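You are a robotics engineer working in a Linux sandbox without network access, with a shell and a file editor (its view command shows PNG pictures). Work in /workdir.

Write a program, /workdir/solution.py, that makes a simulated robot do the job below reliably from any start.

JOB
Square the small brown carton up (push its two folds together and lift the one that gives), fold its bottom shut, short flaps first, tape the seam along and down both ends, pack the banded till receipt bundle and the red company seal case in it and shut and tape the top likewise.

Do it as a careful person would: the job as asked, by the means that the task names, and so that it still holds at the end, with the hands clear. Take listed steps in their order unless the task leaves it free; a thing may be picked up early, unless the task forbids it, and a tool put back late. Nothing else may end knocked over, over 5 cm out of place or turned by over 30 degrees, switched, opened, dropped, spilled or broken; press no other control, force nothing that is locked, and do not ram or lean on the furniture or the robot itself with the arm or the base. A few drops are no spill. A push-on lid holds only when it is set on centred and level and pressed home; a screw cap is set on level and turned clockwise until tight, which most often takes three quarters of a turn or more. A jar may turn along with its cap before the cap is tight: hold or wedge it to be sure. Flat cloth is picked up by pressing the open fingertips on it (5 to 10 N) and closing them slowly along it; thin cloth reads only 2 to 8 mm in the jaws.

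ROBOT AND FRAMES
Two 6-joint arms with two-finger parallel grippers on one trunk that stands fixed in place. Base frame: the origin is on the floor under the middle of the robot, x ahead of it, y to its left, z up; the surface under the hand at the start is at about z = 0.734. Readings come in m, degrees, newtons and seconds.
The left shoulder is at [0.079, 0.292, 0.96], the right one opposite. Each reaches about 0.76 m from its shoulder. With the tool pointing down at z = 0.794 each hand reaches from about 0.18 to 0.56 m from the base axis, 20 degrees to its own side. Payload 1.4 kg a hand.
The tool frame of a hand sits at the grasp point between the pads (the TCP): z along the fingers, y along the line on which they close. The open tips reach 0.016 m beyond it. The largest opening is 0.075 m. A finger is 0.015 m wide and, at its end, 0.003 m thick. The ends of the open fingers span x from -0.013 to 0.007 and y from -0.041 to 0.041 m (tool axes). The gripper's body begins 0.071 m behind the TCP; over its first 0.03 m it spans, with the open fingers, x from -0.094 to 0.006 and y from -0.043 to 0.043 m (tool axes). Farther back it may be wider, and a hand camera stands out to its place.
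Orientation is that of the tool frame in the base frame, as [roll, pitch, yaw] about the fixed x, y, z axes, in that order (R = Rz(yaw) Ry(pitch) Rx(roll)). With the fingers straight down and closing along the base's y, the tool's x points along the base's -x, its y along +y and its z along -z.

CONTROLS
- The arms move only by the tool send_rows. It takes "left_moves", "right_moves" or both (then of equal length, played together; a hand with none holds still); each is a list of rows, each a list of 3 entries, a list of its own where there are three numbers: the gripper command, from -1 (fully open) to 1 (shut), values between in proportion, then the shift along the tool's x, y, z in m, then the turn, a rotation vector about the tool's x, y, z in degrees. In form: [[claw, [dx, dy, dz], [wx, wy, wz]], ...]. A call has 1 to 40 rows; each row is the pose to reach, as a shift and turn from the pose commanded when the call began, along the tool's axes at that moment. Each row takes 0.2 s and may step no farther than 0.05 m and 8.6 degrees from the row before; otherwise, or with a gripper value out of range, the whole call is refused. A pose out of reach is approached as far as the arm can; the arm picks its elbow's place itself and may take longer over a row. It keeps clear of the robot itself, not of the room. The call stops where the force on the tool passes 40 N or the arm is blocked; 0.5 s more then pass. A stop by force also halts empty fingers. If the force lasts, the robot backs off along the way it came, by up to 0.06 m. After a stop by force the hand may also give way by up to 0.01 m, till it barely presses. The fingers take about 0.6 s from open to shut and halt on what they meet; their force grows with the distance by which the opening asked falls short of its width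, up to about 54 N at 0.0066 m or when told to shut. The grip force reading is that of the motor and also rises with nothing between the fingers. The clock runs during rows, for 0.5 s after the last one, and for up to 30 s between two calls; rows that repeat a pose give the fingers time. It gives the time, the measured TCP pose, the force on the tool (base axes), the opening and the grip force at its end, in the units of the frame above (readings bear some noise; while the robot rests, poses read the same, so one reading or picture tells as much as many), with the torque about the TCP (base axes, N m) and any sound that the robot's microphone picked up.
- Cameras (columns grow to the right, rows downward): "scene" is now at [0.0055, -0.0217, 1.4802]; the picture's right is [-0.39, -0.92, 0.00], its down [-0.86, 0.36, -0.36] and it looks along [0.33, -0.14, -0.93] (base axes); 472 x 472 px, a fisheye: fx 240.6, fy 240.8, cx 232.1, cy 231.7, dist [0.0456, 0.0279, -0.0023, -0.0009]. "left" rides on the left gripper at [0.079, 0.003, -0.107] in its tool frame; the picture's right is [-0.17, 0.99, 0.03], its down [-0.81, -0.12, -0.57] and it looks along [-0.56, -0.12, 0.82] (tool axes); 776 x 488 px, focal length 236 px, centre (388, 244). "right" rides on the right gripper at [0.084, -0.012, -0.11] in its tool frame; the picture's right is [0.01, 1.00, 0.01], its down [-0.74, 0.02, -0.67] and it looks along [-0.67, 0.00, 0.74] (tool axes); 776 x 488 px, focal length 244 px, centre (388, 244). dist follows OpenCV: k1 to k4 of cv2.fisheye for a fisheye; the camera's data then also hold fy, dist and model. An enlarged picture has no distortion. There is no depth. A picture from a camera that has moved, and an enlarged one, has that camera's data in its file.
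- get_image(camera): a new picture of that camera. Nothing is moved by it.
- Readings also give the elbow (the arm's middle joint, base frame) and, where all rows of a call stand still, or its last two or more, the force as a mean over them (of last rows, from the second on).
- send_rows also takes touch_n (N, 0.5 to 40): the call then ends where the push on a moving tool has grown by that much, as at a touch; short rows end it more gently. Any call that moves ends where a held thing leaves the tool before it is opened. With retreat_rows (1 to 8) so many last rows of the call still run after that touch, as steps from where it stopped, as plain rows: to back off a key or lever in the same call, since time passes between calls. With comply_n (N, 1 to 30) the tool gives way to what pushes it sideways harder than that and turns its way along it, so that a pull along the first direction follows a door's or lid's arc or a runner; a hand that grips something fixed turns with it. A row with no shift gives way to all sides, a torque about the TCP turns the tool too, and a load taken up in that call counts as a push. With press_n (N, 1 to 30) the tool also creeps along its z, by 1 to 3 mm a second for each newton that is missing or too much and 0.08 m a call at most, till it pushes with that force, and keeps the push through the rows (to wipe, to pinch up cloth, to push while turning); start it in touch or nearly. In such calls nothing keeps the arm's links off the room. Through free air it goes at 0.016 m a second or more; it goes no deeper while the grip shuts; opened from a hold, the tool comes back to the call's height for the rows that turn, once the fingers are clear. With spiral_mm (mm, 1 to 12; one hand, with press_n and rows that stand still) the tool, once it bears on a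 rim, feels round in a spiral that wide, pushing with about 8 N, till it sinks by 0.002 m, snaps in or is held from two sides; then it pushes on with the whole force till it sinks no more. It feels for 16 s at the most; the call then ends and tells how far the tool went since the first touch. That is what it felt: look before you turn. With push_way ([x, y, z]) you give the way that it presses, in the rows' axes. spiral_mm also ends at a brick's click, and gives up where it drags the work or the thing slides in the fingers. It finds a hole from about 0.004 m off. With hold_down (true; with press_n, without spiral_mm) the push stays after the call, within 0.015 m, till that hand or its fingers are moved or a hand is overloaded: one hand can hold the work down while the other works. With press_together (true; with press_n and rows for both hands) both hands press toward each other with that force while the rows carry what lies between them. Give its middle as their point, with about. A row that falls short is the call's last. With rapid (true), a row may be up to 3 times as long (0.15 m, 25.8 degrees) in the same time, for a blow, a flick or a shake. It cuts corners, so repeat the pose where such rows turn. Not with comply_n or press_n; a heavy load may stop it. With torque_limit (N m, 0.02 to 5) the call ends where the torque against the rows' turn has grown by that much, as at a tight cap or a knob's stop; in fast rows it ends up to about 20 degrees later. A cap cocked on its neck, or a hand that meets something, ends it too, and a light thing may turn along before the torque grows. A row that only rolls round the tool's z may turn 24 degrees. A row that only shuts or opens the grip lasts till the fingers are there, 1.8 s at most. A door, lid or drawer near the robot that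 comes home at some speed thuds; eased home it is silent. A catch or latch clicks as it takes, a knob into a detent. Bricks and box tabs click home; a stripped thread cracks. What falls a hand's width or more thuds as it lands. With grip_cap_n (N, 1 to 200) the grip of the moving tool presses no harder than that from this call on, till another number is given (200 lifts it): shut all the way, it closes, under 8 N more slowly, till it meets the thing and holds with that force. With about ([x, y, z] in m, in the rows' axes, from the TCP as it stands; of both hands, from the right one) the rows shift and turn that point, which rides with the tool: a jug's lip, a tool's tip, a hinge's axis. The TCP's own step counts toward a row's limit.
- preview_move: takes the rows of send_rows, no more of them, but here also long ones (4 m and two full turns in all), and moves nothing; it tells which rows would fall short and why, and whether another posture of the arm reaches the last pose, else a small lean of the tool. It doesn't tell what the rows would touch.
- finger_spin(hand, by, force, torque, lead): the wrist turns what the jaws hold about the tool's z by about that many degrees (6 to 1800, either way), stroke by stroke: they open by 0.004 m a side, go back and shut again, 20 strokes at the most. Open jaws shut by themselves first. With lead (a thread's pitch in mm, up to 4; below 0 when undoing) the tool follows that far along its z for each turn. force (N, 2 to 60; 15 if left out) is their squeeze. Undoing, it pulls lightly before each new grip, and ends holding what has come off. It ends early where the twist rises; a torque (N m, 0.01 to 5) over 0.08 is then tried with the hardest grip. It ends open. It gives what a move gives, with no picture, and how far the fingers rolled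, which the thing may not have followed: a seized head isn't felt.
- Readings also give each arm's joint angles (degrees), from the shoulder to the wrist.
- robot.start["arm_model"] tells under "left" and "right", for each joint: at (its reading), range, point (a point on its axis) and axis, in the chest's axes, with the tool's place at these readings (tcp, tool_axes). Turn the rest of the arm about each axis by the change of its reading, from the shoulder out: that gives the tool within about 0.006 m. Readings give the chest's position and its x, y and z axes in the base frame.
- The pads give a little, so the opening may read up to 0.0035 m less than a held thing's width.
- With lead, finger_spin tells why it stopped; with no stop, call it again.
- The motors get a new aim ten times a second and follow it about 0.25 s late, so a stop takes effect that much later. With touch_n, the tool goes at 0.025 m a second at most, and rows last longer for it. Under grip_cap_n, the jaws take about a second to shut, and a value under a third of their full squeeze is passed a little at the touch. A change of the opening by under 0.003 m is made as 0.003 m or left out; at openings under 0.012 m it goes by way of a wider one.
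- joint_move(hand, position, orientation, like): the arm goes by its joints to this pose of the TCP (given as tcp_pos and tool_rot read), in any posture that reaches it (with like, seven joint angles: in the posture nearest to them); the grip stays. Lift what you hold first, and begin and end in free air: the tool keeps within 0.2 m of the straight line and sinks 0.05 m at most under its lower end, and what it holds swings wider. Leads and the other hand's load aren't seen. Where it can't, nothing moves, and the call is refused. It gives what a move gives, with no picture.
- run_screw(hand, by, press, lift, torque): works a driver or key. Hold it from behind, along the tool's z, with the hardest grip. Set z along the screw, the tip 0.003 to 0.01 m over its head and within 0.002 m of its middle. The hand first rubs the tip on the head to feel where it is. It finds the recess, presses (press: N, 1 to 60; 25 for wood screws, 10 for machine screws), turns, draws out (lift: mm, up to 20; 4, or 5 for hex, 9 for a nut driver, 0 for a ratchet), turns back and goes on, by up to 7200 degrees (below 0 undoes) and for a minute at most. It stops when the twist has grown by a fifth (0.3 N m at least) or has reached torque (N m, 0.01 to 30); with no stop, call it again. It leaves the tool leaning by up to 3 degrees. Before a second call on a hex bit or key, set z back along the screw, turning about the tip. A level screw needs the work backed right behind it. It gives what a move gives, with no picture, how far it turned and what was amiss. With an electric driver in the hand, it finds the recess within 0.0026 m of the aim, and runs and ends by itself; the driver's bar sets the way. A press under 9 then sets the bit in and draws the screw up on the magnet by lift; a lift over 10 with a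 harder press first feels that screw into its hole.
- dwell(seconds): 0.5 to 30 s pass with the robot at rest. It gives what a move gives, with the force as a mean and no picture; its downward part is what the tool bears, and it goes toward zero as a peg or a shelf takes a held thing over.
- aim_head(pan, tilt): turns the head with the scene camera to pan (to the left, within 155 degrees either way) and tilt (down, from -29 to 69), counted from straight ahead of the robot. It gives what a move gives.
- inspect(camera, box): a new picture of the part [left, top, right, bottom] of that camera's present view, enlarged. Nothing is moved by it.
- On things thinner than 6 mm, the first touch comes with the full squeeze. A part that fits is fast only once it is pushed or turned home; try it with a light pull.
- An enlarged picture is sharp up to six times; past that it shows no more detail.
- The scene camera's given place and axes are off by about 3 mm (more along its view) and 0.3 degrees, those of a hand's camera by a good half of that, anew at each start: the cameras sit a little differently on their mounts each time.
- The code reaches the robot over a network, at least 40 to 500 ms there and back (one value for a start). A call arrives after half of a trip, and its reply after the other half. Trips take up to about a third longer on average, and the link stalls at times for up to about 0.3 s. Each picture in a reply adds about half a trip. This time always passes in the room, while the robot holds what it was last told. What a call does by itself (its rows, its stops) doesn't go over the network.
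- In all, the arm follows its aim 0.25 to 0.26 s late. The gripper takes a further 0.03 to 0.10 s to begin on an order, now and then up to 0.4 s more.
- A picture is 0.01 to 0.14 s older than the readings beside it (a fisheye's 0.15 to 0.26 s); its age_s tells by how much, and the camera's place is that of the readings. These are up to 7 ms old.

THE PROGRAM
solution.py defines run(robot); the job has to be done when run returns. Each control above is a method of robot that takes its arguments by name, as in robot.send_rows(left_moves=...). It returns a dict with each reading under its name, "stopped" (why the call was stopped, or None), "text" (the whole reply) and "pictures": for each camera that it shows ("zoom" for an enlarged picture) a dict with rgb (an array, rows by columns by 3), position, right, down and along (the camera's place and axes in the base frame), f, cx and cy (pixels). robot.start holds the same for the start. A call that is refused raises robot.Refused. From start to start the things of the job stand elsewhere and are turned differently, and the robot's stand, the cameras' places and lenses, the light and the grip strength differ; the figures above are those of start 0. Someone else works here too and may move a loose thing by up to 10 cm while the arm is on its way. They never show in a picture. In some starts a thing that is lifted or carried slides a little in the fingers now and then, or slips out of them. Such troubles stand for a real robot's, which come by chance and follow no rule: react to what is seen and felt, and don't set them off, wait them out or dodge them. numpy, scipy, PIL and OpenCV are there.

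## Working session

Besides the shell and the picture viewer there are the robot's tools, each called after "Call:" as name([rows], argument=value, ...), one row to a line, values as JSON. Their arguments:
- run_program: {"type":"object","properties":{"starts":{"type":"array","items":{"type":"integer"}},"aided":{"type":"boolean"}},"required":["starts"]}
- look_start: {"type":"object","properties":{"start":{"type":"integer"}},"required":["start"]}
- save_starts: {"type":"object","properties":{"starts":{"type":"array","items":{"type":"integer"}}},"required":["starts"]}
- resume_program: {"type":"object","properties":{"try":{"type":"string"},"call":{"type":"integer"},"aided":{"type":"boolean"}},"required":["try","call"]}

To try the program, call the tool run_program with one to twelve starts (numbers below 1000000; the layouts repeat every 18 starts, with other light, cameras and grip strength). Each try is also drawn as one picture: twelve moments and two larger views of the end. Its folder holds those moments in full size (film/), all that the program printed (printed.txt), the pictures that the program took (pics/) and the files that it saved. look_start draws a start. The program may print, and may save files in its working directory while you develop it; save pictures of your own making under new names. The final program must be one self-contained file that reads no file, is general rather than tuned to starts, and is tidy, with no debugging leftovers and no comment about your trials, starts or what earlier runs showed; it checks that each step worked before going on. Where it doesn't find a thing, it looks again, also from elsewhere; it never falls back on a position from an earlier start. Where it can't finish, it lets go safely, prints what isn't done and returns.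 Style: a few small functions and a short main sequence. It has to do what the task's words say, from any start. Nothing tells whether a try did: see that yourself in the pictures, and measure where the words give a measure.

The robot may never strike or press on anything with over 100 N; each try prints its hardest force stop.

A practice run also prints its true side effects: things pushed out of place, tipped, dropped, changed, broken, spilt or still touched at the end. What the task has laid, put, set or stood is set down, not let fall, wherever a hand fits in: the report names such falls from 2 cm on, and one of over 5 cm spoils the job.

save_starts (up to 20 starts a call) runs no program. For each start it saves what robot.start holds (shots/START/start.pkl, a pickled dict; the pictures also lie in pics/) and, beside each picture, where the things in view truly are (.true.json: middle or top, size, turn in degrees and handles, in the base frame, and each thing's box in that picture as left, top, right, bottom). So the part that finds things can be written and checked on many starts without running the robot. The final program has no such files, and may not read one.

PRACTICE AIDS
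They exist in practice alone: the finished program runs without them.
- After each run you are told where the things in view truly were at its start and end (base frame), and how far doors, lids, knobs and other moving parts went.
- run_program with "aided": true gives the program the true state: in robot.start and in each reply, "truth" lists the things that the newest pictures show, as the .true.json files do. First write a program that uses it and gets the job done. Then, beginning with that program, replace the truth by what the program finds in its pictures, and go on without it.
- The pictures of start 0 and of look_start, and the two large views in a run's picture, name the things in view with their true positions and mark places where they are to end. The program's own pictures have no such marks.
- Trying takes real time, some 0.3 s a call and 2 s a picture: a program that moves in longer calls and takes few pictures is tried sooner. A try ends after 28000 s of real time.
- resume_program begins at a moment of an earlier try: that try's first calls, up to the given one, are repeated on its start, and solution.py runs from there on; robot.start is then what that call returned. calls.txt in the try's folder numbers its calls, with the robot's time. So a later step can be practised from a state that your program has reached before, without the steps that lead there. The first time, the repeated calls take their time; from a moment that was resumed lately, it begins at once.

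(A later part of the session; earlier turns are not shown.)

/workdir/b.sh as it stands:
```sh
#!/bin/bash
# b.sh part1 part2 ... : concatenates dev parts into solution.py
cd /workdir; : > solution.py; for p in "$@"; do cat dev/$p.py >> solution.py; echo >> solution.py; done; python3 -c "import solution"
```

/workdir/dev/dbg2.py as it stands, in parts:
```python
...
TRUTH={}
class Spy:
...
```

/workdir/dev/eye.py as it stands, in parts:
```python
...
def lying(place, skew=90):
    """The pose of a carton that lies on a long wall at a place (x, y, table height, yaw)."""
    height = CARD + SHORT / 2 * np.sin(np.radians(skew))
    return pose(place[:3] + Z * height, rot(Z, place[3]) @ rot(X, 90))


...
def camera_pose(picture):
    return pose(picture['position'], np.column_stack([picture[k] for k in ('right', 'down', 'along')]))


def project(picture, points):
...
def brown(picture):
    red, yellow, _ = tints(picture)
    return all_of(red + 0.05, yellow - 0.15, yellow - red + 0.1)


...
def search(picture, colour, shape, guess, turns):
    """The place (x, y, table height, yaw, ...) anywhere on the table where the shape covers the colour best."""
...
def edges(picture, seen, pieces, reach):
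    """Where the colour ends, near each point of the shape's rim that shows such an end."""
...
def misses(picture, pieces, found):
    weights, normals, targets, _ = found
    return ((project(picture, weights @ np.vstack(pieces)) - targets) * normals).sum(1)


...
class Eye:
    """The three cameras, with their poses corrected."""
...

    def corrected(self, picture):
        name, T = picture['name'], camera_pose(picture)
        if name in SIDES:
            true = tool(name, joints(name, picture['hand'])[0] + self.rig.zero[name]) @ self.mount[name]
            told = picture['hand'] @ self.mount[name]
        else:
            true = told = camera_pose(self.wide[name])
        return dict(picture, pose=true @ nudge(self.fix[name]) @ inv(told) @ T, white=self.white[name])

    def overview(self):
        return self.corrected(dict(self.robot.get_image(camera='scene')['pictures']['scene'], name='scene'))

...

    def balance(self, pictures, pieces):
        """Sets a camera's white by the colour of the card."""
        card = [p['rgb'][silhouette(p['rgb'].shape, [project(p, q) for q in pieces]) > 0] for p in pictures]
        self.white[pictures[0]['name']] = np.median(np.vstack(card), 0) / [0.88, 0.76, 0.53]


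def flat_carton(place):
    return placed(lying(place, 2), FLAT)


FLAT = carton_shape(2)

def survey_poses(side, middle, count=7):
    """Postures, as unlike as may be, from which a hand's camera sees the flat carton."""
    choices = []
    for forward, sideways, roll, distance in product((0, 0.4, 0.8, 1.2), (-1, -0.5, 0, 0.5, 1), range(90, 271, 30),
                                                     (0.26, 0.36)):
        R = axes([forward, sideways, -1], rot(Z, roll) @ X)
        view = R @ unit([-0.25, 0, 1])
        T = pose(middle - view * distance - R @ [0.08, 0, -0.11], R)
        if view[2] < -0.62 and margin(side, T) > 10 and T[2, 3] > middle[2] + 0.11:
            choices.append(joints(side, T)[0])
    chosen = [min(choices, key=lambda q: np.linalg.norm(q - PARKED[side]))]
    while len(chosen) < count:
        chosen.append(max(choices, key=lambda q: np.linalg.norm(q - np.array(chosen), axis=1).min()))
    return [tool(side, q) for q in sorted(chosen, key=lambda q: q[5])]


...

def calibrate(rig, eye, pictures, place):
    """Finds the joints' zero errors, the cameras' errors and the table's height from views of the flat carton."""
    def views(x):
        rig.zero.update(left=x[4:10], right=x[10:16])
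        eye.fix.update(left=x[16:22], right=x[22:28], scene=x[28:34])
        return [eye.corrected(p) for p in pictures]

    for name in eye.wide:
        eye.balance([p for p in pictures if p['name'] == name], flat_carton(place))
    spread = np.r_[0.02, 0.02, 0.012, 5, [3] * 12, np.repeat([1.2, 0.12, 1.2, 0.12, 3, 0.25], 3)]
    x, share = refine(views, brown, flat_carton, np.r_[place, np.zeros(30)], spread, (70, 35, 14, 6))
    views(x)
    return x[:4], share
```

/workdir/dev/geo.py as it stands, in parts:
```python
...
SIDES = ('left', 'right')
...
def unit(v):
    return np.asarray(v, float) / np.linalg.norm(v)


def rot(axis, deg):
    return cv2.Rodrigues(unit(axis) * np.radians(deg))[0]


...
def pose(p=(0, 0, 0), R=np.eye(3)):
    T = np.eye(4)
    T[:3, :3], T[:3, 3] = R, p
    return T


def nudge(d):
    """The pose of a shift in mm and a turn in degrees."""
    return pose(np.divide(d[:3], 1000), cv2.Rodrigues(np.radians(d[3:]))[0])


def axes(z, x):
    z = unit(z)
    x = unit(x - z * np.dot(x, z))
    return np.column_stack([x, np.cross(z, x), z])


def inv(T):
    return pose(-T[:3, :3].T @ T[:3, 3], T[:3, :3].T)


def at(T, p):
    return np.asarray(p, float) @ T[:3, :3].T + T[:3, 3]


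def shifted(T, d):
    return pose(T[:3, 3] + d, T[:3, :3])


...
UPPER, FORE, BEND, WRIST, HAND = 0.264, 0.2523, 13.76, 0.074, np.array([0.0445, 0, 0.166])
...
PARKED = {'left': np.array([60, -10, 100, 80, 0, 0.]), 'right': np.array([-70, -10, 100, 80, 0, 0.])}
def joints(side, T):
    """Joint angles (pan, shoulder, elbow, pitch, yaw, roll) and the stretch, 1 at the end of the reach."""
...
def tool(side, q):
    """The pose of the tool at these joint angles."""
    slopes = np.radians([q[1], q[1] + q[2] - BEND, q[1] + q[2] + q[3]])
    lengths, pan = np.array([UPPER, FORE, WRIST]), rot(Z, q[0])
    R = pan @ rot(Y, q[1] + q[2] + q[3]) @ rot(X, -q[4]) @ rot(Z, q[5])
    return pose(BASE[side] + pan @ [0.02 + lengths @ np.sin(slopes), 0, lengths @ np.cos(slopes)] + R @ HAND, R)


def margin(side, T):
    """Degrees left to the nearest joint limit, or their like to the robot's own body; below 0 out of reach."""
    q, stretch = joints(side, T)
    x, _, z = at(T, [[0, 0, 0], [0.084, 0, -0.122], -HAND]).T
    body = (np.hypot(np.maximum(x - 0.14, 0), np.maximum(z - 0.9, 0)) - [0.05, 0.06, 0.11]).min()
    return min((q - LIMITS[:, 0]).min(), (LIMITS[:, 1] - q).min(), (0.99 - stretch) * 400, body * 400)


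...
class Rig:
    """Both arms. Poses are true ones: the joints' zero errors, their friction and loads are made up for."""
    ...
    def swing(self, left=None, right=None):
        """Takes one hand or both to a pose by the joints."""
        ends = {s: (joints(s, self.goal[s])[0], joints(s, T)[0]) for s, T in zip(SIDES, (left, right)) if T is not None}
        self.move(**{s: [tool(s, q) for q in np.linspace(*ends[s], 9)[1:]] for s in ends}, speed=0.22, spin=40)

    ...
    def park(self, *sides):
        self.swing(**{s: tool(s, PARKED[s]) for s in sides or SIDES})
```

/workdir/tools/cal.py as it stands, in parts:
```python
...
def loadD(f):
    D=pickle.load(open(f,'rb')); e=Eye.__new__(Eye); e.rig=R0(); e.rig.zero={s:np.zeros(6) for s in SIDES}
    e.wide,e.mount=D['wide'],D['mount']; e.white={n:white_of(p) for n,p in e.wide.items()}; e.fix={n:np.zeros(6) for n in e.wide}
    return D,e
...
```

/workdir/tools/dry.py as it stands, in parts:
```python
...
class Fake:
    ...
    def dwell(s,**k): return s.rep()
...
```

```bash
cd /workdir && cat > tools/cal2.py <<'EOF'
import sys; sys.path+=['tools']
from cal import *
np.set_printoptions(precision=1)
def grav(side,q):
    def U(q):
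        c=np.cos(np.radians([q[1], q[1] + q[2] - BEND, q[1] + q[2] + q[3]])); e,p,w=np.cumsum(c*[UPPER,FORE,WRIST])
        return 9.8*(1.0*e/2+.4*e+.6*(e+p)/2+.45*p+.4*w+.75*at(tool(side,q),[-.035,0,-.105])[2])
    return -np.array([(U(q+d)-U(q-d))/np.radians(2) for d in np.eye(6)])
M={'base':(0,lambda s,q,z,g,d,k:tool(s,q+z)),
   'shift':(3,lambda s,q,z,g,d,k:shifted(tool(s,q+z),k/1000)),
   'grav':(3,lambda s,q,z,g,d,k:tool(s,q+z+g*[0,k[0]/10,k[1]/10,k[2],k[2],k[2]])),
   'gain':(6,lambda s,q,z,g,d,k:tool(s,q+z+q*k/100)),
   'dir':(6,lambda s,q,z,g,d,k:tool(s,q+z+d*k)),
   'tool':(3,lambda s,q,z,g,d,k:tool(s,q+z)@pose(k/1000))}
for f in sys.argv[1:]:
    D,e=loadD(f); place,sh=calibrate(e.rig,e,D['pics'],D['place0']); c=D['truth']['c']
    true=np.r_[np.array(c['centre'])+rot(Z,c['yaw'])@X*.075-Z*.002,c['yaw']]
    for s in SIDES:
        V=[e.corrected(p) for p in D['pics'] if p['name']==s]; F=[edges(v,brown(v),flat_carton(place),8) for v in V]
        Q=[joints(s,p['hand'])[0] for p in V]; G=[grav(s,q) for q in Q]; DD=np.sign(np.diff([PARKED[s]]+Q,axis=0)); print(f[-13:-6],s[0],end=' ')
        for name,(n,fn) in M.items():
            def err(x):
                P=flat_carton(true+[0,0,0,x[12]])
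                o=[misses(dict(p,pose=fn(s,q,x[:6],g,d,x[13:])@e.mount[s]@nudge(x[6:12])@inv(p['hand']@e.mount[s])@camera_pose(p)),P,fo) for p,fo,q,g,d in zip(V,F,Q,G,DD)]
                return np.concatenate(o+[x[6:13]/[1.2,1.2,1.2,.12,.12,.12,.3]*.3]*100+[x[13:]*.01])
            r=least_squares(err,np.r_[e.rig.zero[s],np.zeros(7+n)],loss='cauchy',x_scale='jac',max_nfev=25); x=r.x
            print(name,round(r.cost),x[13:] if n else x[:6],end=' ')
        print()
EOF
python3 tools/cal2.py runs/047_start*/D.pkl
```

```text
_start0 l base 466 [ 0.9  0.4  0.6 -0.7 -2.1  1.8] shift 442 [-4.1 -5.5  5.2] grav 424 [ 0.8 -2.5  0.6] gain 417 [-0.2  0.6 -0.3 -1.1 -0.8 -0.5] dir 366 [-0.1 -0.1 -0.1  0.  -0.1 -0. ] tool 436 [ 2.6  0.7 -3.3] 
_start0 r base 636 [-0.1 -0.3  0.6  0.4  0.2 -1.5] shift 259 [12.9 -5.2  0.9] grav 354 [-2.9  1.5 -2.2] gain 325 [-2.1 -1.3  0.5  0.8  0.4  0.3] dir 418 [ 0.3 -0.5  0.  -0.1  0.7 -0.8] tool 491 [-3.6  2.7 10.5] 
start12 l base 776 [ 1.  -0.6  0.8  1.5  0.4  3.8] shift 446 [ 9.1 -6.  -1.1] grav 646 [-1.3  1.7  0.1] gain 522 [-1.4 -2.2 -0.7 -1.3  0.5 -0.3] dir 539 [-0.1 -0.6 -0.3 -0.1  0.3 -0.1] tool 679 [-3.6 -0.7  8.6] 
start12 r base 712 [-2.3 -1.   1.   1.4  2.8 -3.9] shift 527 [ 7.5 -0.   0.8] grav 670 [-0.2 -0.7  0.3] gain 556 [-0.3 -1.7 -1.2 -0.8  1.4 -0.2] dir 564 [-0.4 -0.3 -0.2 -0.4  0.   0. ] tool 588 [-2.4  1.8  9.9] 
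start19 l base 229 [-0.4  0.   0.8 -1.9  0.3  1.6] shift 195 [-15.2  -9.3  -0.9] grav 179 [-2.9 11.2  1.6] gain 181 [-0.5 -5.6 -0.8  1.5 -1.1 -0.2] dir 212 [ 0.  -0.  -0.1 -0.1  0.  -0.2] tool 224 [ 0.5  0.6 -2.6] 
start19 r base 490 [-0.1 -0.2  0.3  0.4  0.9 -3.8] shift 253 [ 4.8  1.5 -5.1] grav 300 [-1.2 -0.1 -0.4] gain 283 [-0.4 -1.2 -0.2 -0.3  0.1 -0.1] dir 246 [-0.  -0.1  0.  -0.1  0.1 -0.1] tool 451 [1.6 1.5 3.8] 
_start2 l base 284 [ 0.8  0.3  0.8 -0.5 -1.9  0.6] shift 268 [ 0.9  3.3 -0.5] grav 264 [0.5 1.1 0.9] gain 255 [-0.2 -0.5 -1.1 -1.3 -0.9 -0.1] dir 229 [-0.1 -0.1  0.   0.1 -0.1 -0. ] tool 251 [ 2.  -1.9 -3.6] 
_start2 r base 701 [ 0.7 -0.1 -1.9  2.7 -1.9  1.2] shift 291 [ 8.8  6.1 -0.9] grav 490 [-4.5 -0.9 -2.6] gain 336 [-1.3 -1.3  0.3  0.9  3.1 -0.2] dir 385 [-0.  -0.5 -0.2 -0.2  0.8 -0.3] tool 502 [-4.8  2.  16.3] 
```

```bash
cd /workdir && python3 - <<'EOF'
s=open('dev/eye.py').read()
a=s.index("    def overview(self):"); b=s.index("    def balance(")
s=s[:a]+'''    def picture(self, name='scene'):
        if name in SIDES:
            self.rig.last = self.robot.dwell(seconds=0.5)
        picture = self.robot.get_image(camera=name)['pictures'][name]
        return self.corrected(dict(picture, name=name))

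    def zoom(self, points):
        wide = self.wide['scene']
        pixels = project(dict(wide, pose=camera_pose(wide)), points)
        half = np.ptp(pixels, axis=0).max() * 0.56 + 6
        middle = np.clip((pixels.min(0) + pixels.max(0)) / 2, half, len(wide['rgb']) - 1 - half)
        reply = self.robot.inspect(camera='scene', box=[int(v) for v in (*(middle - half), *(middle + half))])
        return self.corrected(dict(reply['pictures']['zoom'], name='scene'))

'''+s[b:]
a=s.index("    def corrected("); b=s.index("    def picture(")
s=s[:a]+'''    def corrected(self, picture):
        name, T = picture['name'], camera_pose(picture)
        if name in SIDES:
            q = joints(name, T @ inv(self.mount[name]))[0]
            T = tool(name, q + self.rig.zero[name]) @ self.mount[name] @ nudge(self.fix[name])
        else:
            T = pose(T[:3, 3]) @ nudge(self.fix[name]) @ pose(R=T[:3, :3])
        return dict(picture, pose=T, white=self.white[name])

'''+s[b:]
a=s.index("def survey_poses("); b=s.index("def calibrate(")
s=s[:a]+'''def survey_poses(eye, side, place, count=7):
    """Postures, as unlike as may be, from which a hand's camera sees the whole flat carton."""
    choices, corners = [], np.vstack(flat_carton(place))
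    for forward, sideways, roll, distance in product((-0.2, 0.15, 0.5, 1), (-1, -0.5, 0, 0.5, 1), range(90, 271, 30),
                                                     (0.26, 0.31, 0.38)):
        R = axes([forward, sideways, -1], rot(Z, roll) @ X)
        view = R @ unit([-0.45, 0, 1])
        T = pose(place[:3] - view * distance - R @ eye.mount[side][:3, 3], R)
        pixels = project(dict(eye.wide[side], pose=T @ eye.mount[side]), corners)
        if view[2] < -0.6 and pixels.min() > 5 and margin(side, T) > 10 and T[2, 3] > place[2] + 0.1:
            choices.append(joints(side, T)[0])
    chosen = [PARKED[side]]
    while len(chosen) <= count:
        chosen.append(max(choices, key=lambda q: np.linalg.norm(q - np.array(chosen), axis=1).min()))
    return [tool(side, q) for q in sorted(chosen[1:], key=lambda q: q[5])]


def survey(rig, eye, place):
    pictures = [eye.zoom(np.vstack(flat_carton(place)))]
    for side in SIDES:
        for T in survey_poses(eye, side, place):
            rig.swing(**{side: T})
            pictures.append(eye.picture(side))
        rig.park(side)
    return pictures


'''+s[b:]
open('dev/eye.py','w').write(s)
EOF
cat > dev/c2.py <<'EOF'
def run(robot):
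    robot=Spy(robot); g=Rig(robot); g.park(); eye=Eye(g); D={}; rng=np.random.default_rng(0)
    D['over']=o=eye.picture(); sc,place=search(o,brown,flat_carton,[.4,-.1,.73,-90],range(-85,90,5))
    P=[eye.zoom(np.vstack(flat_carton(place)))]
    for s in SIDES:
        for T in survey_poses(eye,s,place,10):
            d=rng.choice([-1,1],6); q=joints(s,T)[0]
            for sg in (1,-1):
                g.swing(**{s:tool(s,q-sg*d*4)}); g.swing(**{s:T}); P.append(dict(eye.picture(s),dir=d*sg,F=g.last[s+'_force'],M=g.last[s+'_torque'],q=g.last[s+'_joint angles'] if s+'_joint angles' in g.last else None))
        g.park(s)
    D['pics']=P; D['place0']=place; D['wide']=eye.wide; D['mount']=eye.mount
    for n,r in (('outgoing goods tray',.15),('red tape gun',.15),('banded till receipt bundle',.07),('red company seal case',.07)):
        if n in TRUTH: D[n]=eye.zoom(np.array(TRUTH[n]['centre'])+np.array([[r,r,0],[-r,-r,0],[r,-r,0],[-r,r,0]]))
    D['truth']=dict(TRUTH)
    pickle.dump(D,open('D.pkl','wb'))
EOF
./b.sh geo eye dbg2 c2 && python3 - <<'EOF'
import sys; sys.path+=['/workdir/tools']
from cal import *
for f in glob.glob('runs/047*/D.pkl'):
    D,e=loadD(f); p=D['place0']
    for side in SIDES:
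        Q=[PARKED[side]]+[joints(side,T)[0] for T in survey_poses(e,side,p,10)]+[PARKED[side]]
        W=[tool(side,q) for a,b in zip(Q,Q[1:]) for q in np.linspace(a,b,10)]
        print(side,'low %.3f'%min(T[2,3]-.73 for T in W),'far %.2f'%max(T[0,3]-p[0] for T in W),'m %.0f'%min(margin(side,T) for T in W),np.min(Q[1:-1],0).round(),np.max(Q[1:-1],0).round())
EOF
```

```text
left low 0.109 far 0.04 m 5 [ -70.   -2.   55.    6.  -45. -101.] [-14.  48. 129.  76.  25.  64.]
right low 0.100 far 0.05 m 8 [ -8. -12.  78.  23. -34. -85.] [ 61.  41. 149.  78.  45. 104.]
left low 0.167 far -0.01 m 8 [-38.  50.  60.  29. -30. -72.] [-38.  52.  65.  32. -29. -50.]
right low 0.117 far -0.02 m 8 [-38. -18.  61.  -6. -48. -95.] [ 33.  49. 160.  78.  54.  99.]
left low 0.134 far -0.01 m 8 [ -70.   30.   45.   -8.  -35. -108.] [-28.  58. 106.  53.  42.  54.]
right low 0.135 far -0.02 m 8 [ -22.   -2.   67.   24.  -12. -104.] [ 28.  46. 124.  78.  48.  85.]
left low 0.101 far 0.13 m 8 [ -61.   15.   56.    9.  -37. -106.] [-43.  57. 114.  65.  -6.  37.]
right low 0.112 far 0.03 m 8 [-40. -44. 107.  53.  -5. -44.] [ 33.  38. 147.  75.  38.  66.]
```

Call:
run_program(starts=[12,10], aided=true)

```text
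start 12: the program ran to its end; ended at 275 s after 176 calls; force stops 0; side effects: none; picture: runs/048_start12/film.png
truly, at the start (base frame, m): small brown carton middle [0.396, 0.0, 0.738], turned -90.0 degrees; banded till receipt bundle middle [0.459, 0.316, 0.761], turned 58.0 degrees; small brown carton inside top [0.352, 0.0, 0.815], turned -90.0 degrees; red company seal case middle [0.366, 0.337, 0.755], turned 81.0 degrees; red tape gun middle [0.381, -0.451, 0.765], turned 17.0 degrees; small brown carton right wall middle [0.397, -0.18, 0.741], turned to 2.0 degrees (shut 90.0, open 0.0); small brown carton right bottom flap middle [0.312, -0.18, 0.741], turned to -0.0 degrees (shut 90.0, open 0.0); small brown carton right top flap middle [0.482, -0.18, 0.741], turned to -0.0 degrees (shut 90.0, open 0.0); small brown carton back wall middle [0.397, -0.15, 0.747], turned to 178.0 degrees (shut 90.0, open 0.0); small brown carton back bottom flap middle [0.308, -0.15, 0.747], turned to 0.0 degrees (shut 90.0, open 0.0); small brown carton back top flap middle [0.486, -0.149, 0.747], turned to 0.0 degrees (shut 90.0, open 0.0); outgoing goods tray middle [0.437, 0.282, 0.742], turned 104.0 degrees
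truly, at the end (base frame, m): small brown carton middle [0.396, 0.0, 0.738], turned -90.0 degrees; banded till receipt bundle middle [0.459, 0.316, 0.761], turned 58.0 degrees; small brown carton inside top [0.352, 0.0, 0.815], turned -90.0 degrees; red company seal case middle [0.366, 0.337, 0.755], turned 81.0 degrees; red tape gun middle [0.381, -0.451, 0.765], turned 17.0 degrees; outgoing goods tray middle [0.437, 0.282, 0.742], turned 104.0 degrees
truly, parts that move: small brown carton right wall turns from 90 (shut) to 0 (open) degrees: 2 at the start, 2 to 2 on the way, 2 at the end; small brown carton right bottom flap turns from 90 (shut) to 0 (open) degrees: -0 at the start, -0 to -0 on the way, -0 at the end; small brown carton right top flap turns from 90 (shut) to 0 (open) degrees: -0 at the start, -0 to -0 on the way, -0 at the end; small brown carton back wall turns from 90 (shut) to 0 (open) degrees: 178 at the start, 178 to 178 on the way, 178 at the end; small brown carton back bottom flap turns from 90 (shut) to 0 (open) degrees: 0 at the start, 0 to 0 on the way, 0 at the end; small brown carton back top flap turns from 90 (shut) to 0 (open) degrees: 0 at the start, 0 to 0 on the way, 0 at the end; small brown carton front bottom flap turns from 90 (shut) to 0 (open) degrees: 0 at the start, 0 to 0 on the way, 0 at the end; small brown carton left bottom flap turns from 90 (shut) to 0 (open) degrees: 0 at the start, 0 to 0 on the way, 0 at the end

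start 10: the program ran to its end; ended at 315 s after 176 calls; force stops 0; side effects: none; picture: runs/048_start10/film.png
truly, at the start (base frame, m): small brown carton middle [0.433, 0.038, 0.739], turned -107.0 degrees; banded till receipt bundle middle [0.55, 0.358, 0.762], turned 91.0 degrees; small brown carton inside top [0.39, 0.051, 0.816], turned -107.0 degrees; red company seal case middle [0.441, 0.351, 0.755], turned -59.0 degrees; small brown carton back bottom flap middle [0.304, -0.08, 0.748], turned to 0.0 degrees (shut 90.0, open 0.0); small brown carton back wall middle [0.39, -0.105, 0.748], turned to 178.0 degrees (shut 90.0, open 0.0); small brown carton front bottom flap middle [0.347, 0.064, 0.739], turned to 0.0 degrees (shut 90.0, open 0.0); small brown carton left bottom flap middle [0.36, 0.091, 0.746], turned to 0.0 degrees (shut 90.0, open 0.0); outgoing goods tray middle [0.503, 0.307, 0.743], turned 83.0 degrees; small brown carton left wall middle [0.441, 0.067, 0.746], turned to 2.0 degrees (shut 90.0, open 0.0); small brown carton back top flap middle [0.475, -0.131, 0.748], turned to 0.0 degrees (shut 90.0, open 0.0); small brown carton front top flap middle [0.518, 0.013, 0.739], turned to 0.0 degrees (shut 90.0, open 0.0); small brown carton left top flap middle [0.523, 0.043, 0.746], turned to 0.0 degrees (shut 90.0, open 0.0)
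truly, at the end (base frame, m): small brown carton middle [0.433, 0.038, 0.739], turned -107.0 degrees; banded till receipt bundle middle [0.55, 0.358, 0.762], turned 91.0 degrees; small brown carton inside top [0.39, 0.051, 0.816], turned -107.0 degrees; red company seal case middle [0.441, 0.351, 0.755], turned -59.0 degrees; red tape gun middle [0.423, -0.454, 0.766], turned -21.0 degrees
truly, parts that move: small brown carton back bottom flap turns from 90 (shut) to 0 (open) degrees: 0 at the start, 0 to 0 on the way, 0 at the end; small brown carton back wall turns from 90 (shut) to 0 (open) degrees: 178 at the start, 178 to 178 on the way, 178 at the end; small brown carton front bottom flap turns from 90 (shut) to 0 (open) degrees: 0 at the start, 0 to 0 on the way, 0 at the end; small brown carton left bottom flap turns from 90 (shut) to 0 (open) degrees: 0 at the start, 0 to 0 on the way, 0 at the end; small brown carton left wall turns from 90 (shut) to 0 (open) degrees: 2 at the start, 2 to 2 on the way, 2 at the end; small brown carton back top flap turns from 90 (shut) to 0 (open) degrees: 0 at the start, 0 to 0 on the way, 0 at the end; small brown carton front top flap turns from 90 (shut) to 0 (open) degrees: 0 at the start, 0 to 0 on the way, 0 at the end; small brown carton left top flap turns from 90 (shut) to 0 (open) degrees: 0 at the start, 0 to 0 on the way, 0 at the end
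```

```bash
cd /workdir && cat > tools/cal2.py <<'EOF'
import sys; sys.path+=['tools']
from cal import *
np.set_printoptions(precision=2)
def grav(side,q):
    def U(q):
        c=np.cos(np.radians([q[1], q[1] + q[2] - BEND, q[1] + q[2] + q[3]])); e,p,w=np.cumsum(c*[UPPER,FORE,WRIST])
        return 9.8*(1.0*e/2+.4*e+.6*(e+p)/2+.45*p+.4*w+.75*at(tool(side,q),[-.035,0,-.105])[2])
    return -np.array([(U(q+d)-U(q-d))/np.radians(2) for d in np.eye(6)])
N=dict(shift=3,grav=3,gain=6,dir=6,size=3,gsign=3)
for f in sys.argv[1:]:
    D,e=loadD(f); place,sh=calibrate(e.rig,e,D['pics'],D['place0']); c=D['truth']['c']
    true=np.r_[np.array(c['centre'])+rot(Z,c['yaw'])@X*.075-Z*.002,c['yaw']]; print((place-true)*1000)
    for s in SIDES:
        V=[e.corrected(p) for p in D['pics'] if p['name']==s]; F=[edges(v,brown(v),flat_carton(place),8) for v in V]
        Q=[joints(s,camera_pose(p)@inv(e.mount[s]))[0] for p in V]; G=[grav(s,q) for q in Q]; print(f[-13:-6],s[0])
        for names in ('','dir','dir size','dir size shift','dir size grav','dir size gsign','dir size gain'):
            names=names.split()
            def err(x):
                K={n:np.zeros(m) for n,m in N.items()}; i=13
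                for n in names: K[n]=x[i:i+N[n]]; i+=N[n]
                P=[at(lying(true+[0,0,0,x[12]],2),np.vstack(FLAT)*(1+np.array([K['size'][0]/180,0,K['size'][1]/126])))]
                o=[misses(dict(p,pose=shifted(tool(s,q+x[:6]+g*np.r_[0,K['grav'][:2]/10,[K['grav'][2]]*3]+q*K['gain']/100+p['dir']*K['dir']+np.tanh(g/.05)*np.r_[0,0,0,K['gsign']]),K['shift']/1000)@e.mount[s]@nudge(x[6:12])),P,fo)+K['size'][2] for p,fo,q,g in zip(V,F,Q,G)]
                return np.concatenate(o+[x[6:13]/[1.2,1.2,1.2,.12,.12,.12,.3]*.3]*100+[x[13:]*.01])
            r=least_squares(err,np.r_[e.rig.zero[s],np.zeros(7+sum(N[n] for n in names))],loss='cauchy',f_scale=.7,x_scale='jac',max_nfev=15); x=r.x
            print('  ',names[-1:],round(r.cost),'%.2f'%np.median(abs(r.fun)),x[-N[names[-1]]:] if names else '',x[:6].round(1))
EOF
python3 tools/cal2.py runs/048_start*/D.pkl
```

```text
[ -3.4    0.96  -0.45 559.65]
start10 l
   [] 984 0.73  [ 1.4  0.6 -0.1  1.3 -1.4  1.9]
   ['dir'] 732 0.51 [-0.18 -0.08 -0.03 -0.05 -0.05 -0.02] [ 1.3  0.5 -0.1  1.3 -1.3  1.8]
   ['size'] 692 0.43 [1.74 0.97 0.73] [ 1.3  0.3  0.1  1.2 -1.3  2. ]
   ['shift'] 600 0.38 [ 6.69  2.38 -5.9 ] [ 0.5  0.  -0.4  2.3 -1.3  1.5]
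   ['grav'] 590 0.40 [-0.17  1.68  0.57] [ 1.3  0.9 -1.8  2.  -1.2  1.8]
   ['gsign'] 623 0.43 [ 0.22  0.09 -0.23] [ 1.2  0.3 -0.2  1.5 -1.2  1.8]
   ['gain'] 617 0.41 [-0.24 -0.85  0.28  0.23 -0.3   0.14] [ 1.2  1.5 -1.7  2.1 -1.3  2. ]
start10 r
   [] 1135 0.83  [-0.8 -0.8  1.4 -0.8  0.7 -2.1]
   ['dir'] 753 0.47 [-0.21 -0.06 -0.03 -0.04 -0.08 -0.08] [-0.8 -0.8  1.4 -0.8  0.8 -2.4]
   ['size'] 704 0.44 [ 3.73  2.2  -0.65] [-0.9 -0.6  1.3 -0.9  0.8 -2.2]
   ['shift'] 652 0.41 [0.2  3.16 2.34] [-1.2  0.1  1.1 -0.9  0.8 -2.3]
   ['grav'] 658 0.43 [0.75 0.12 0.83] [-0.8 -1.5  1.1 -0.6  0.7 -2.1]
   ['gsign'] 672 0.46 [ 0.08 -0.08 -0.18] [-0.8 -0.3  1.  -0.8  0.8 -2.1]
   ['gain'] 661 0.42 [-0.12  0.38  0.6   0.74  0.69  0.03] [-0.8  0.   0.1 -1.1  0.8 -2.1]
[ -9.02   2.29   1.37 120.92]
start12 l
   [] 1309 0.91  [ 1.   0.3 -0.3  1.9  0.4  4.7]
   ['dir'] 1064 0.73 [-0.19 -0.14 -0.   -0.04 -0.07  0.03] [ 1.1 -0.1  0.4  1.5  0.3  3.5]
   ['size'] 976 0.70 [ 4.93  1.97 -0.19] [1.2 0.2 0.1 1.7 0.4 4.4]
   ['shift'] 728 0.50 [ 7.7  -2.55 -2.4 ] [0.6 0.3 0.1 2.2 0.4 3.8]
   ['grav'] 775 0.49 [-0.54  0.01  0.55] [ 1.1  1.  -0.8  2.3  0.5  4.1]
   ['gsign'] 914 0.61 [ 0.19 -0.19  0.04] [ 1.   0.8 -0.5  1.7  0.5  4.2]
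   ['gain'] 737 0.48 [ 0.02 -0.77  0.25 -0.13  0.69 -0.06] [ 1.   1.7 -1.7  2.6  0.5  4. ]
start12 r
   [] 1267 0.94  [-2.  -0.4  0.2  1.8  2.6 -3.9]
   ['dir'] 1036 0.63 [-0.22 -0.11  0.   -0.02 -0.08 -0.03] [-2.1 -0.8  0.6  1.7  2.6 -3.8]
   ['size'] 924 0.54 [ 6.03  4.86 -0.26] [-2.2 -0.6  0.7  1.3  2.7 -3.8]
   ['shift'] 787 0.47 [ 6.48  2.04 -1.49] [-1.9 -0.1  0.7  1.7  2.7 -3.8]
   ['grav'] 734 0.46 [ 0.   -0.66  1.22] [-2.1 -0.3 -0.1  2.3  2.7 -3.7]
   ['gsign'] 694 0.41 [ 0.25 -0.08 -0.12] [-2.1 -0.2  0.1  1.6  2.6 -3.4]
   ['gain'] 680 0.38 [-0.98 -2.14 -1.11 -1.84  0.39  0.16] [-1.7  1.8 -0.2  3.2  2.6 -3.7]
```

```bash
cd /workdir && cat > tools/cal4.py <<'EOF'
import sys; sys.path+=['tools']
from cal import *
from scipy.sparse import lil_matrix
np.set_printoptions(precision=2)
def gparts(side,q):
    def U(q):
        c=np.cos(np.radians([q[1], q[1] + q[2] - BEND, q[1] + q[2] + q[3]])); e,p,w=np.cumsum(c*[UPPER,FORE,WRIST]); T=tool(side,q)
        return 9.8*np.array([1.2*e+.75*p+.4*w+.75*at(T,[-.035,0,-.105])[2],.0075*T[2,0],.0075*T[2,2]])
    return -np.array([(U(q+d)-U(q-d))/np.radians(2) for d in np.eye(6)])
S=[]
for f in sys.argv[1:]:
    D,e=loadD(f); place,sh=calibrate(e.rig,e,D['pics'],D['place0']); c=D['truth']['c']
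    true=np.r_[np.array(c['centre'])+rot(Z,c['yaw'])@X*.075-Z*.002,c['yaw']]
    for s in SIDES:
        V=[e.corrected(p) for p in D['pics'] if p['name']==s]; F=[edges(v,brown(v),flat_carton(place),8) for v in V]
        Q=[joints(s,camera_pose(p)@inv(e.mount[s]))[0] for p in V]; S.append((s,V,F,Q,[gparts(s,q) for q in Q],true,e.mount[s],e.rig.zero[s]))
names='b1 b23 b456 d23 c2 c3 cw comx comz su sv bias'.split(); n=len(names)
def one(i,k,x):
    s,V,F,Q,G,true,mount,_=S[i]
    P=[at(lying(true+[*x[12:15]/1000,x[15]],2),np.vstack(FLAT)*(1+np.array([k[9]/180,0,k[10]/126])))]; o=[]
    for p,fo,q,g in zip(V,F,Q,G):
        g=g@[1,k[7],k[8]]; d=p['dir']
        z=x[:6]+g*[0,k[4]/10,k[5]/10,k[6],k[6],k[6]]+np.tanh(g/.03)*[0,k[1],k[1],k[2],k[2],k[2]]+d*[-k[0],k[3],k[3],0,0,0]
        o.append(misses(dict(p,pose=tool(s,q+z)@mount@nudge(x[6:12])),P,fo)+k[11])
    return np.concatenate(o+[x[6:16]/[1.2,1.2,1.2,.12,.12,.12,.3,.3,.3,.2]*.3]*100)
def err(x): return np.concatenate([one(i,x[:n],x[n+16*i:n+16*i+16]) for i in range(len(S))]+[x[:n]*.1])
x0=np.concatenate([[.2,.2,.2,0,.8,.8,.6,0,0,0,0,0]]+[np.r_[s[-1],np.zeros(10)] for s in S])
L=[len(one(i,x0[:n],x0[n+16*i:n+16*i+16])) for i in range(len(S))]
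def jac(x):
    J=np.zeros((sum(L)+n,len(x))); a=0
    for i,l in enumerate(L):
        idx=np.r_[:n,n+16*i:n+16*i+16]; y=x[idx]; f0=one(i,y[:n],y[n:])
        for j,c in enumerate(idx):
            y2=y.copy(); y2[j]+=1e-4; J[a:a+l,c]=(one(i,y2[:n],y2[n:])-f0)/1e-4
        a+=l
    J[a:,:n]=np.eye(n)*.1; return J
r=least_squares(err,x0,jac,loss='cauchy',f_scale=.7,x_scale='jac',max_nfev=25); x=r.x
print(round(r.cost),np.median(abs(r.fun)),dict(zip(names,x[:n].round(2).tolist()))); print(x[n:].reshape(-1,16))
EOF
python3 tools/cal4.py runs/048_start*/D.pkl
```

```text
3139 0.47398664139016494 {'b1': 0.19, 'b23': -0.06, 'b456': 0.05, 'd23': -0.04, 'c2': 0.03, 'c3': 0.39, 'cw': 1.09, 'comx': 0.78, 'comz': -7.75, 'su': 2.73, 'sv': 1.56, 'bias': 0.29}
[[ 1.26  1.49 -1.73  2.22 -1.21  1.96  0.88  0.17 -1.43  0.03  0.2   0.09  0.02 -0.08  0.09  0.19]
 [-0.78 -0.04  0.34 -0.49  0.73 -1.98 -0.51 -1.42 -0.65 -0.06 -0.02 -0.    0.11  0.04 -0.34  0.13]
 [ 0.95  0.96 -1.18  2.26  0.6   4.16 -1.61 -0.74  0.44  0.01  0.3   0.21 -0.2   0.25  0.08 -0.04]
 [-1.99  0.12 -0.45  1.99  2.57 -3.62  0.46 -1.66  3.87  0.08  0.01 -0.   -0.34 -0.11 -0.01 -0.26]]
```

```bash
cd /workdir && ls && ls dev tools runs && wc -l dev/*.py tools/*.py
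```

```text
b.sh
dev
pics
runs
shots
solution.py
start0
tools
z.sh
dev:
base.py
c1.py
c2.py
dbg.py
dbg2.py
e1.py
e10.py
e11.py
e12.py
e13.py
e14.py
e15.py
e16.py
e17.py
e18.py
e19.py
e2.py
e3.py
e4.py
e5.py
e6.py
e7.py
e8.py
e9.py
eye.py
geo.py
gunlib.py

runs:
002_start11
003_start11
004_start11
005_start12
005_start30
006_start12
006_start30
007_start12
007_start30
008_start12
009_start12
010_start12
011_start12
012_start12
013_start12
014_start12
015_start12
016_start12
017_start12
018_start12
019_start12
020_start12
021_start12
022_start12
023_start12
024_start12
025_start12
026_start12
027_start12
028_start12
029_start12
030_start12
031_start12
032_start12
033_start12
034_start12
035_start12
036_start12
037_start12
038_start12
039_start12
040_start12
041_start12
042_start12
043_start12
044_start12
045_start12
046_start12
047_start0
047_start12
047_start19
047_start2
048_start10
048_start12

tools:
cal.py
cal2.py
cal3.py
cal4.py
cols.py
dry.py
flexfit.py
gunsearch.py
kfit.py
layouts.py
mont.py
ortho.py
pnp_flat.py
t1.py
t2.py
turnsearch.py
  247 dev/base.py
   18 dev/c1.py
   15 dev/c2.py
   63 dev/dbg.py
   20 dev/dbg2.py
   15 dev/e1.py
   25 dev/e10.py
   33 dev/e11.py
   36 dev/e12.py
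   28 dev/e13.py
   29 dev/e14.py
   21 dev/e15.py
   28 dev/e16.py
   23 dev/e17.py
   18 dev/e18.py
   22 dev/e19.py
   41 dev/e2.py
   24 dev/e3.py
   30 dev/e4.py
   29 dev/e5.py
   25 dev/e6.py
   19 dev/e7.py
   27 dev/e8.py
   29 dev/e9.py
  262 dev/eye.py
  221 dev/geo.py
   11 dev/gunlib.py
   21 tools/cal.py
   25 tools/cal2.py
   12 tools/cal3.py
   38 tools/cal4.py
   12 tools/cols.py
   34 tools/dry.py
   29 tools/flexfit.py
   30 tools/gunsearch.py
   11 tools/kfit.py
   27 tools/layouts.py
   19 tools/mont.py
   28 tools/ortho.py
   43 tools/pnp_flat.py
    9 tools/t1.py
   11 tools/t2.py
   15 tools/turnsearch.py
 1723 total
```

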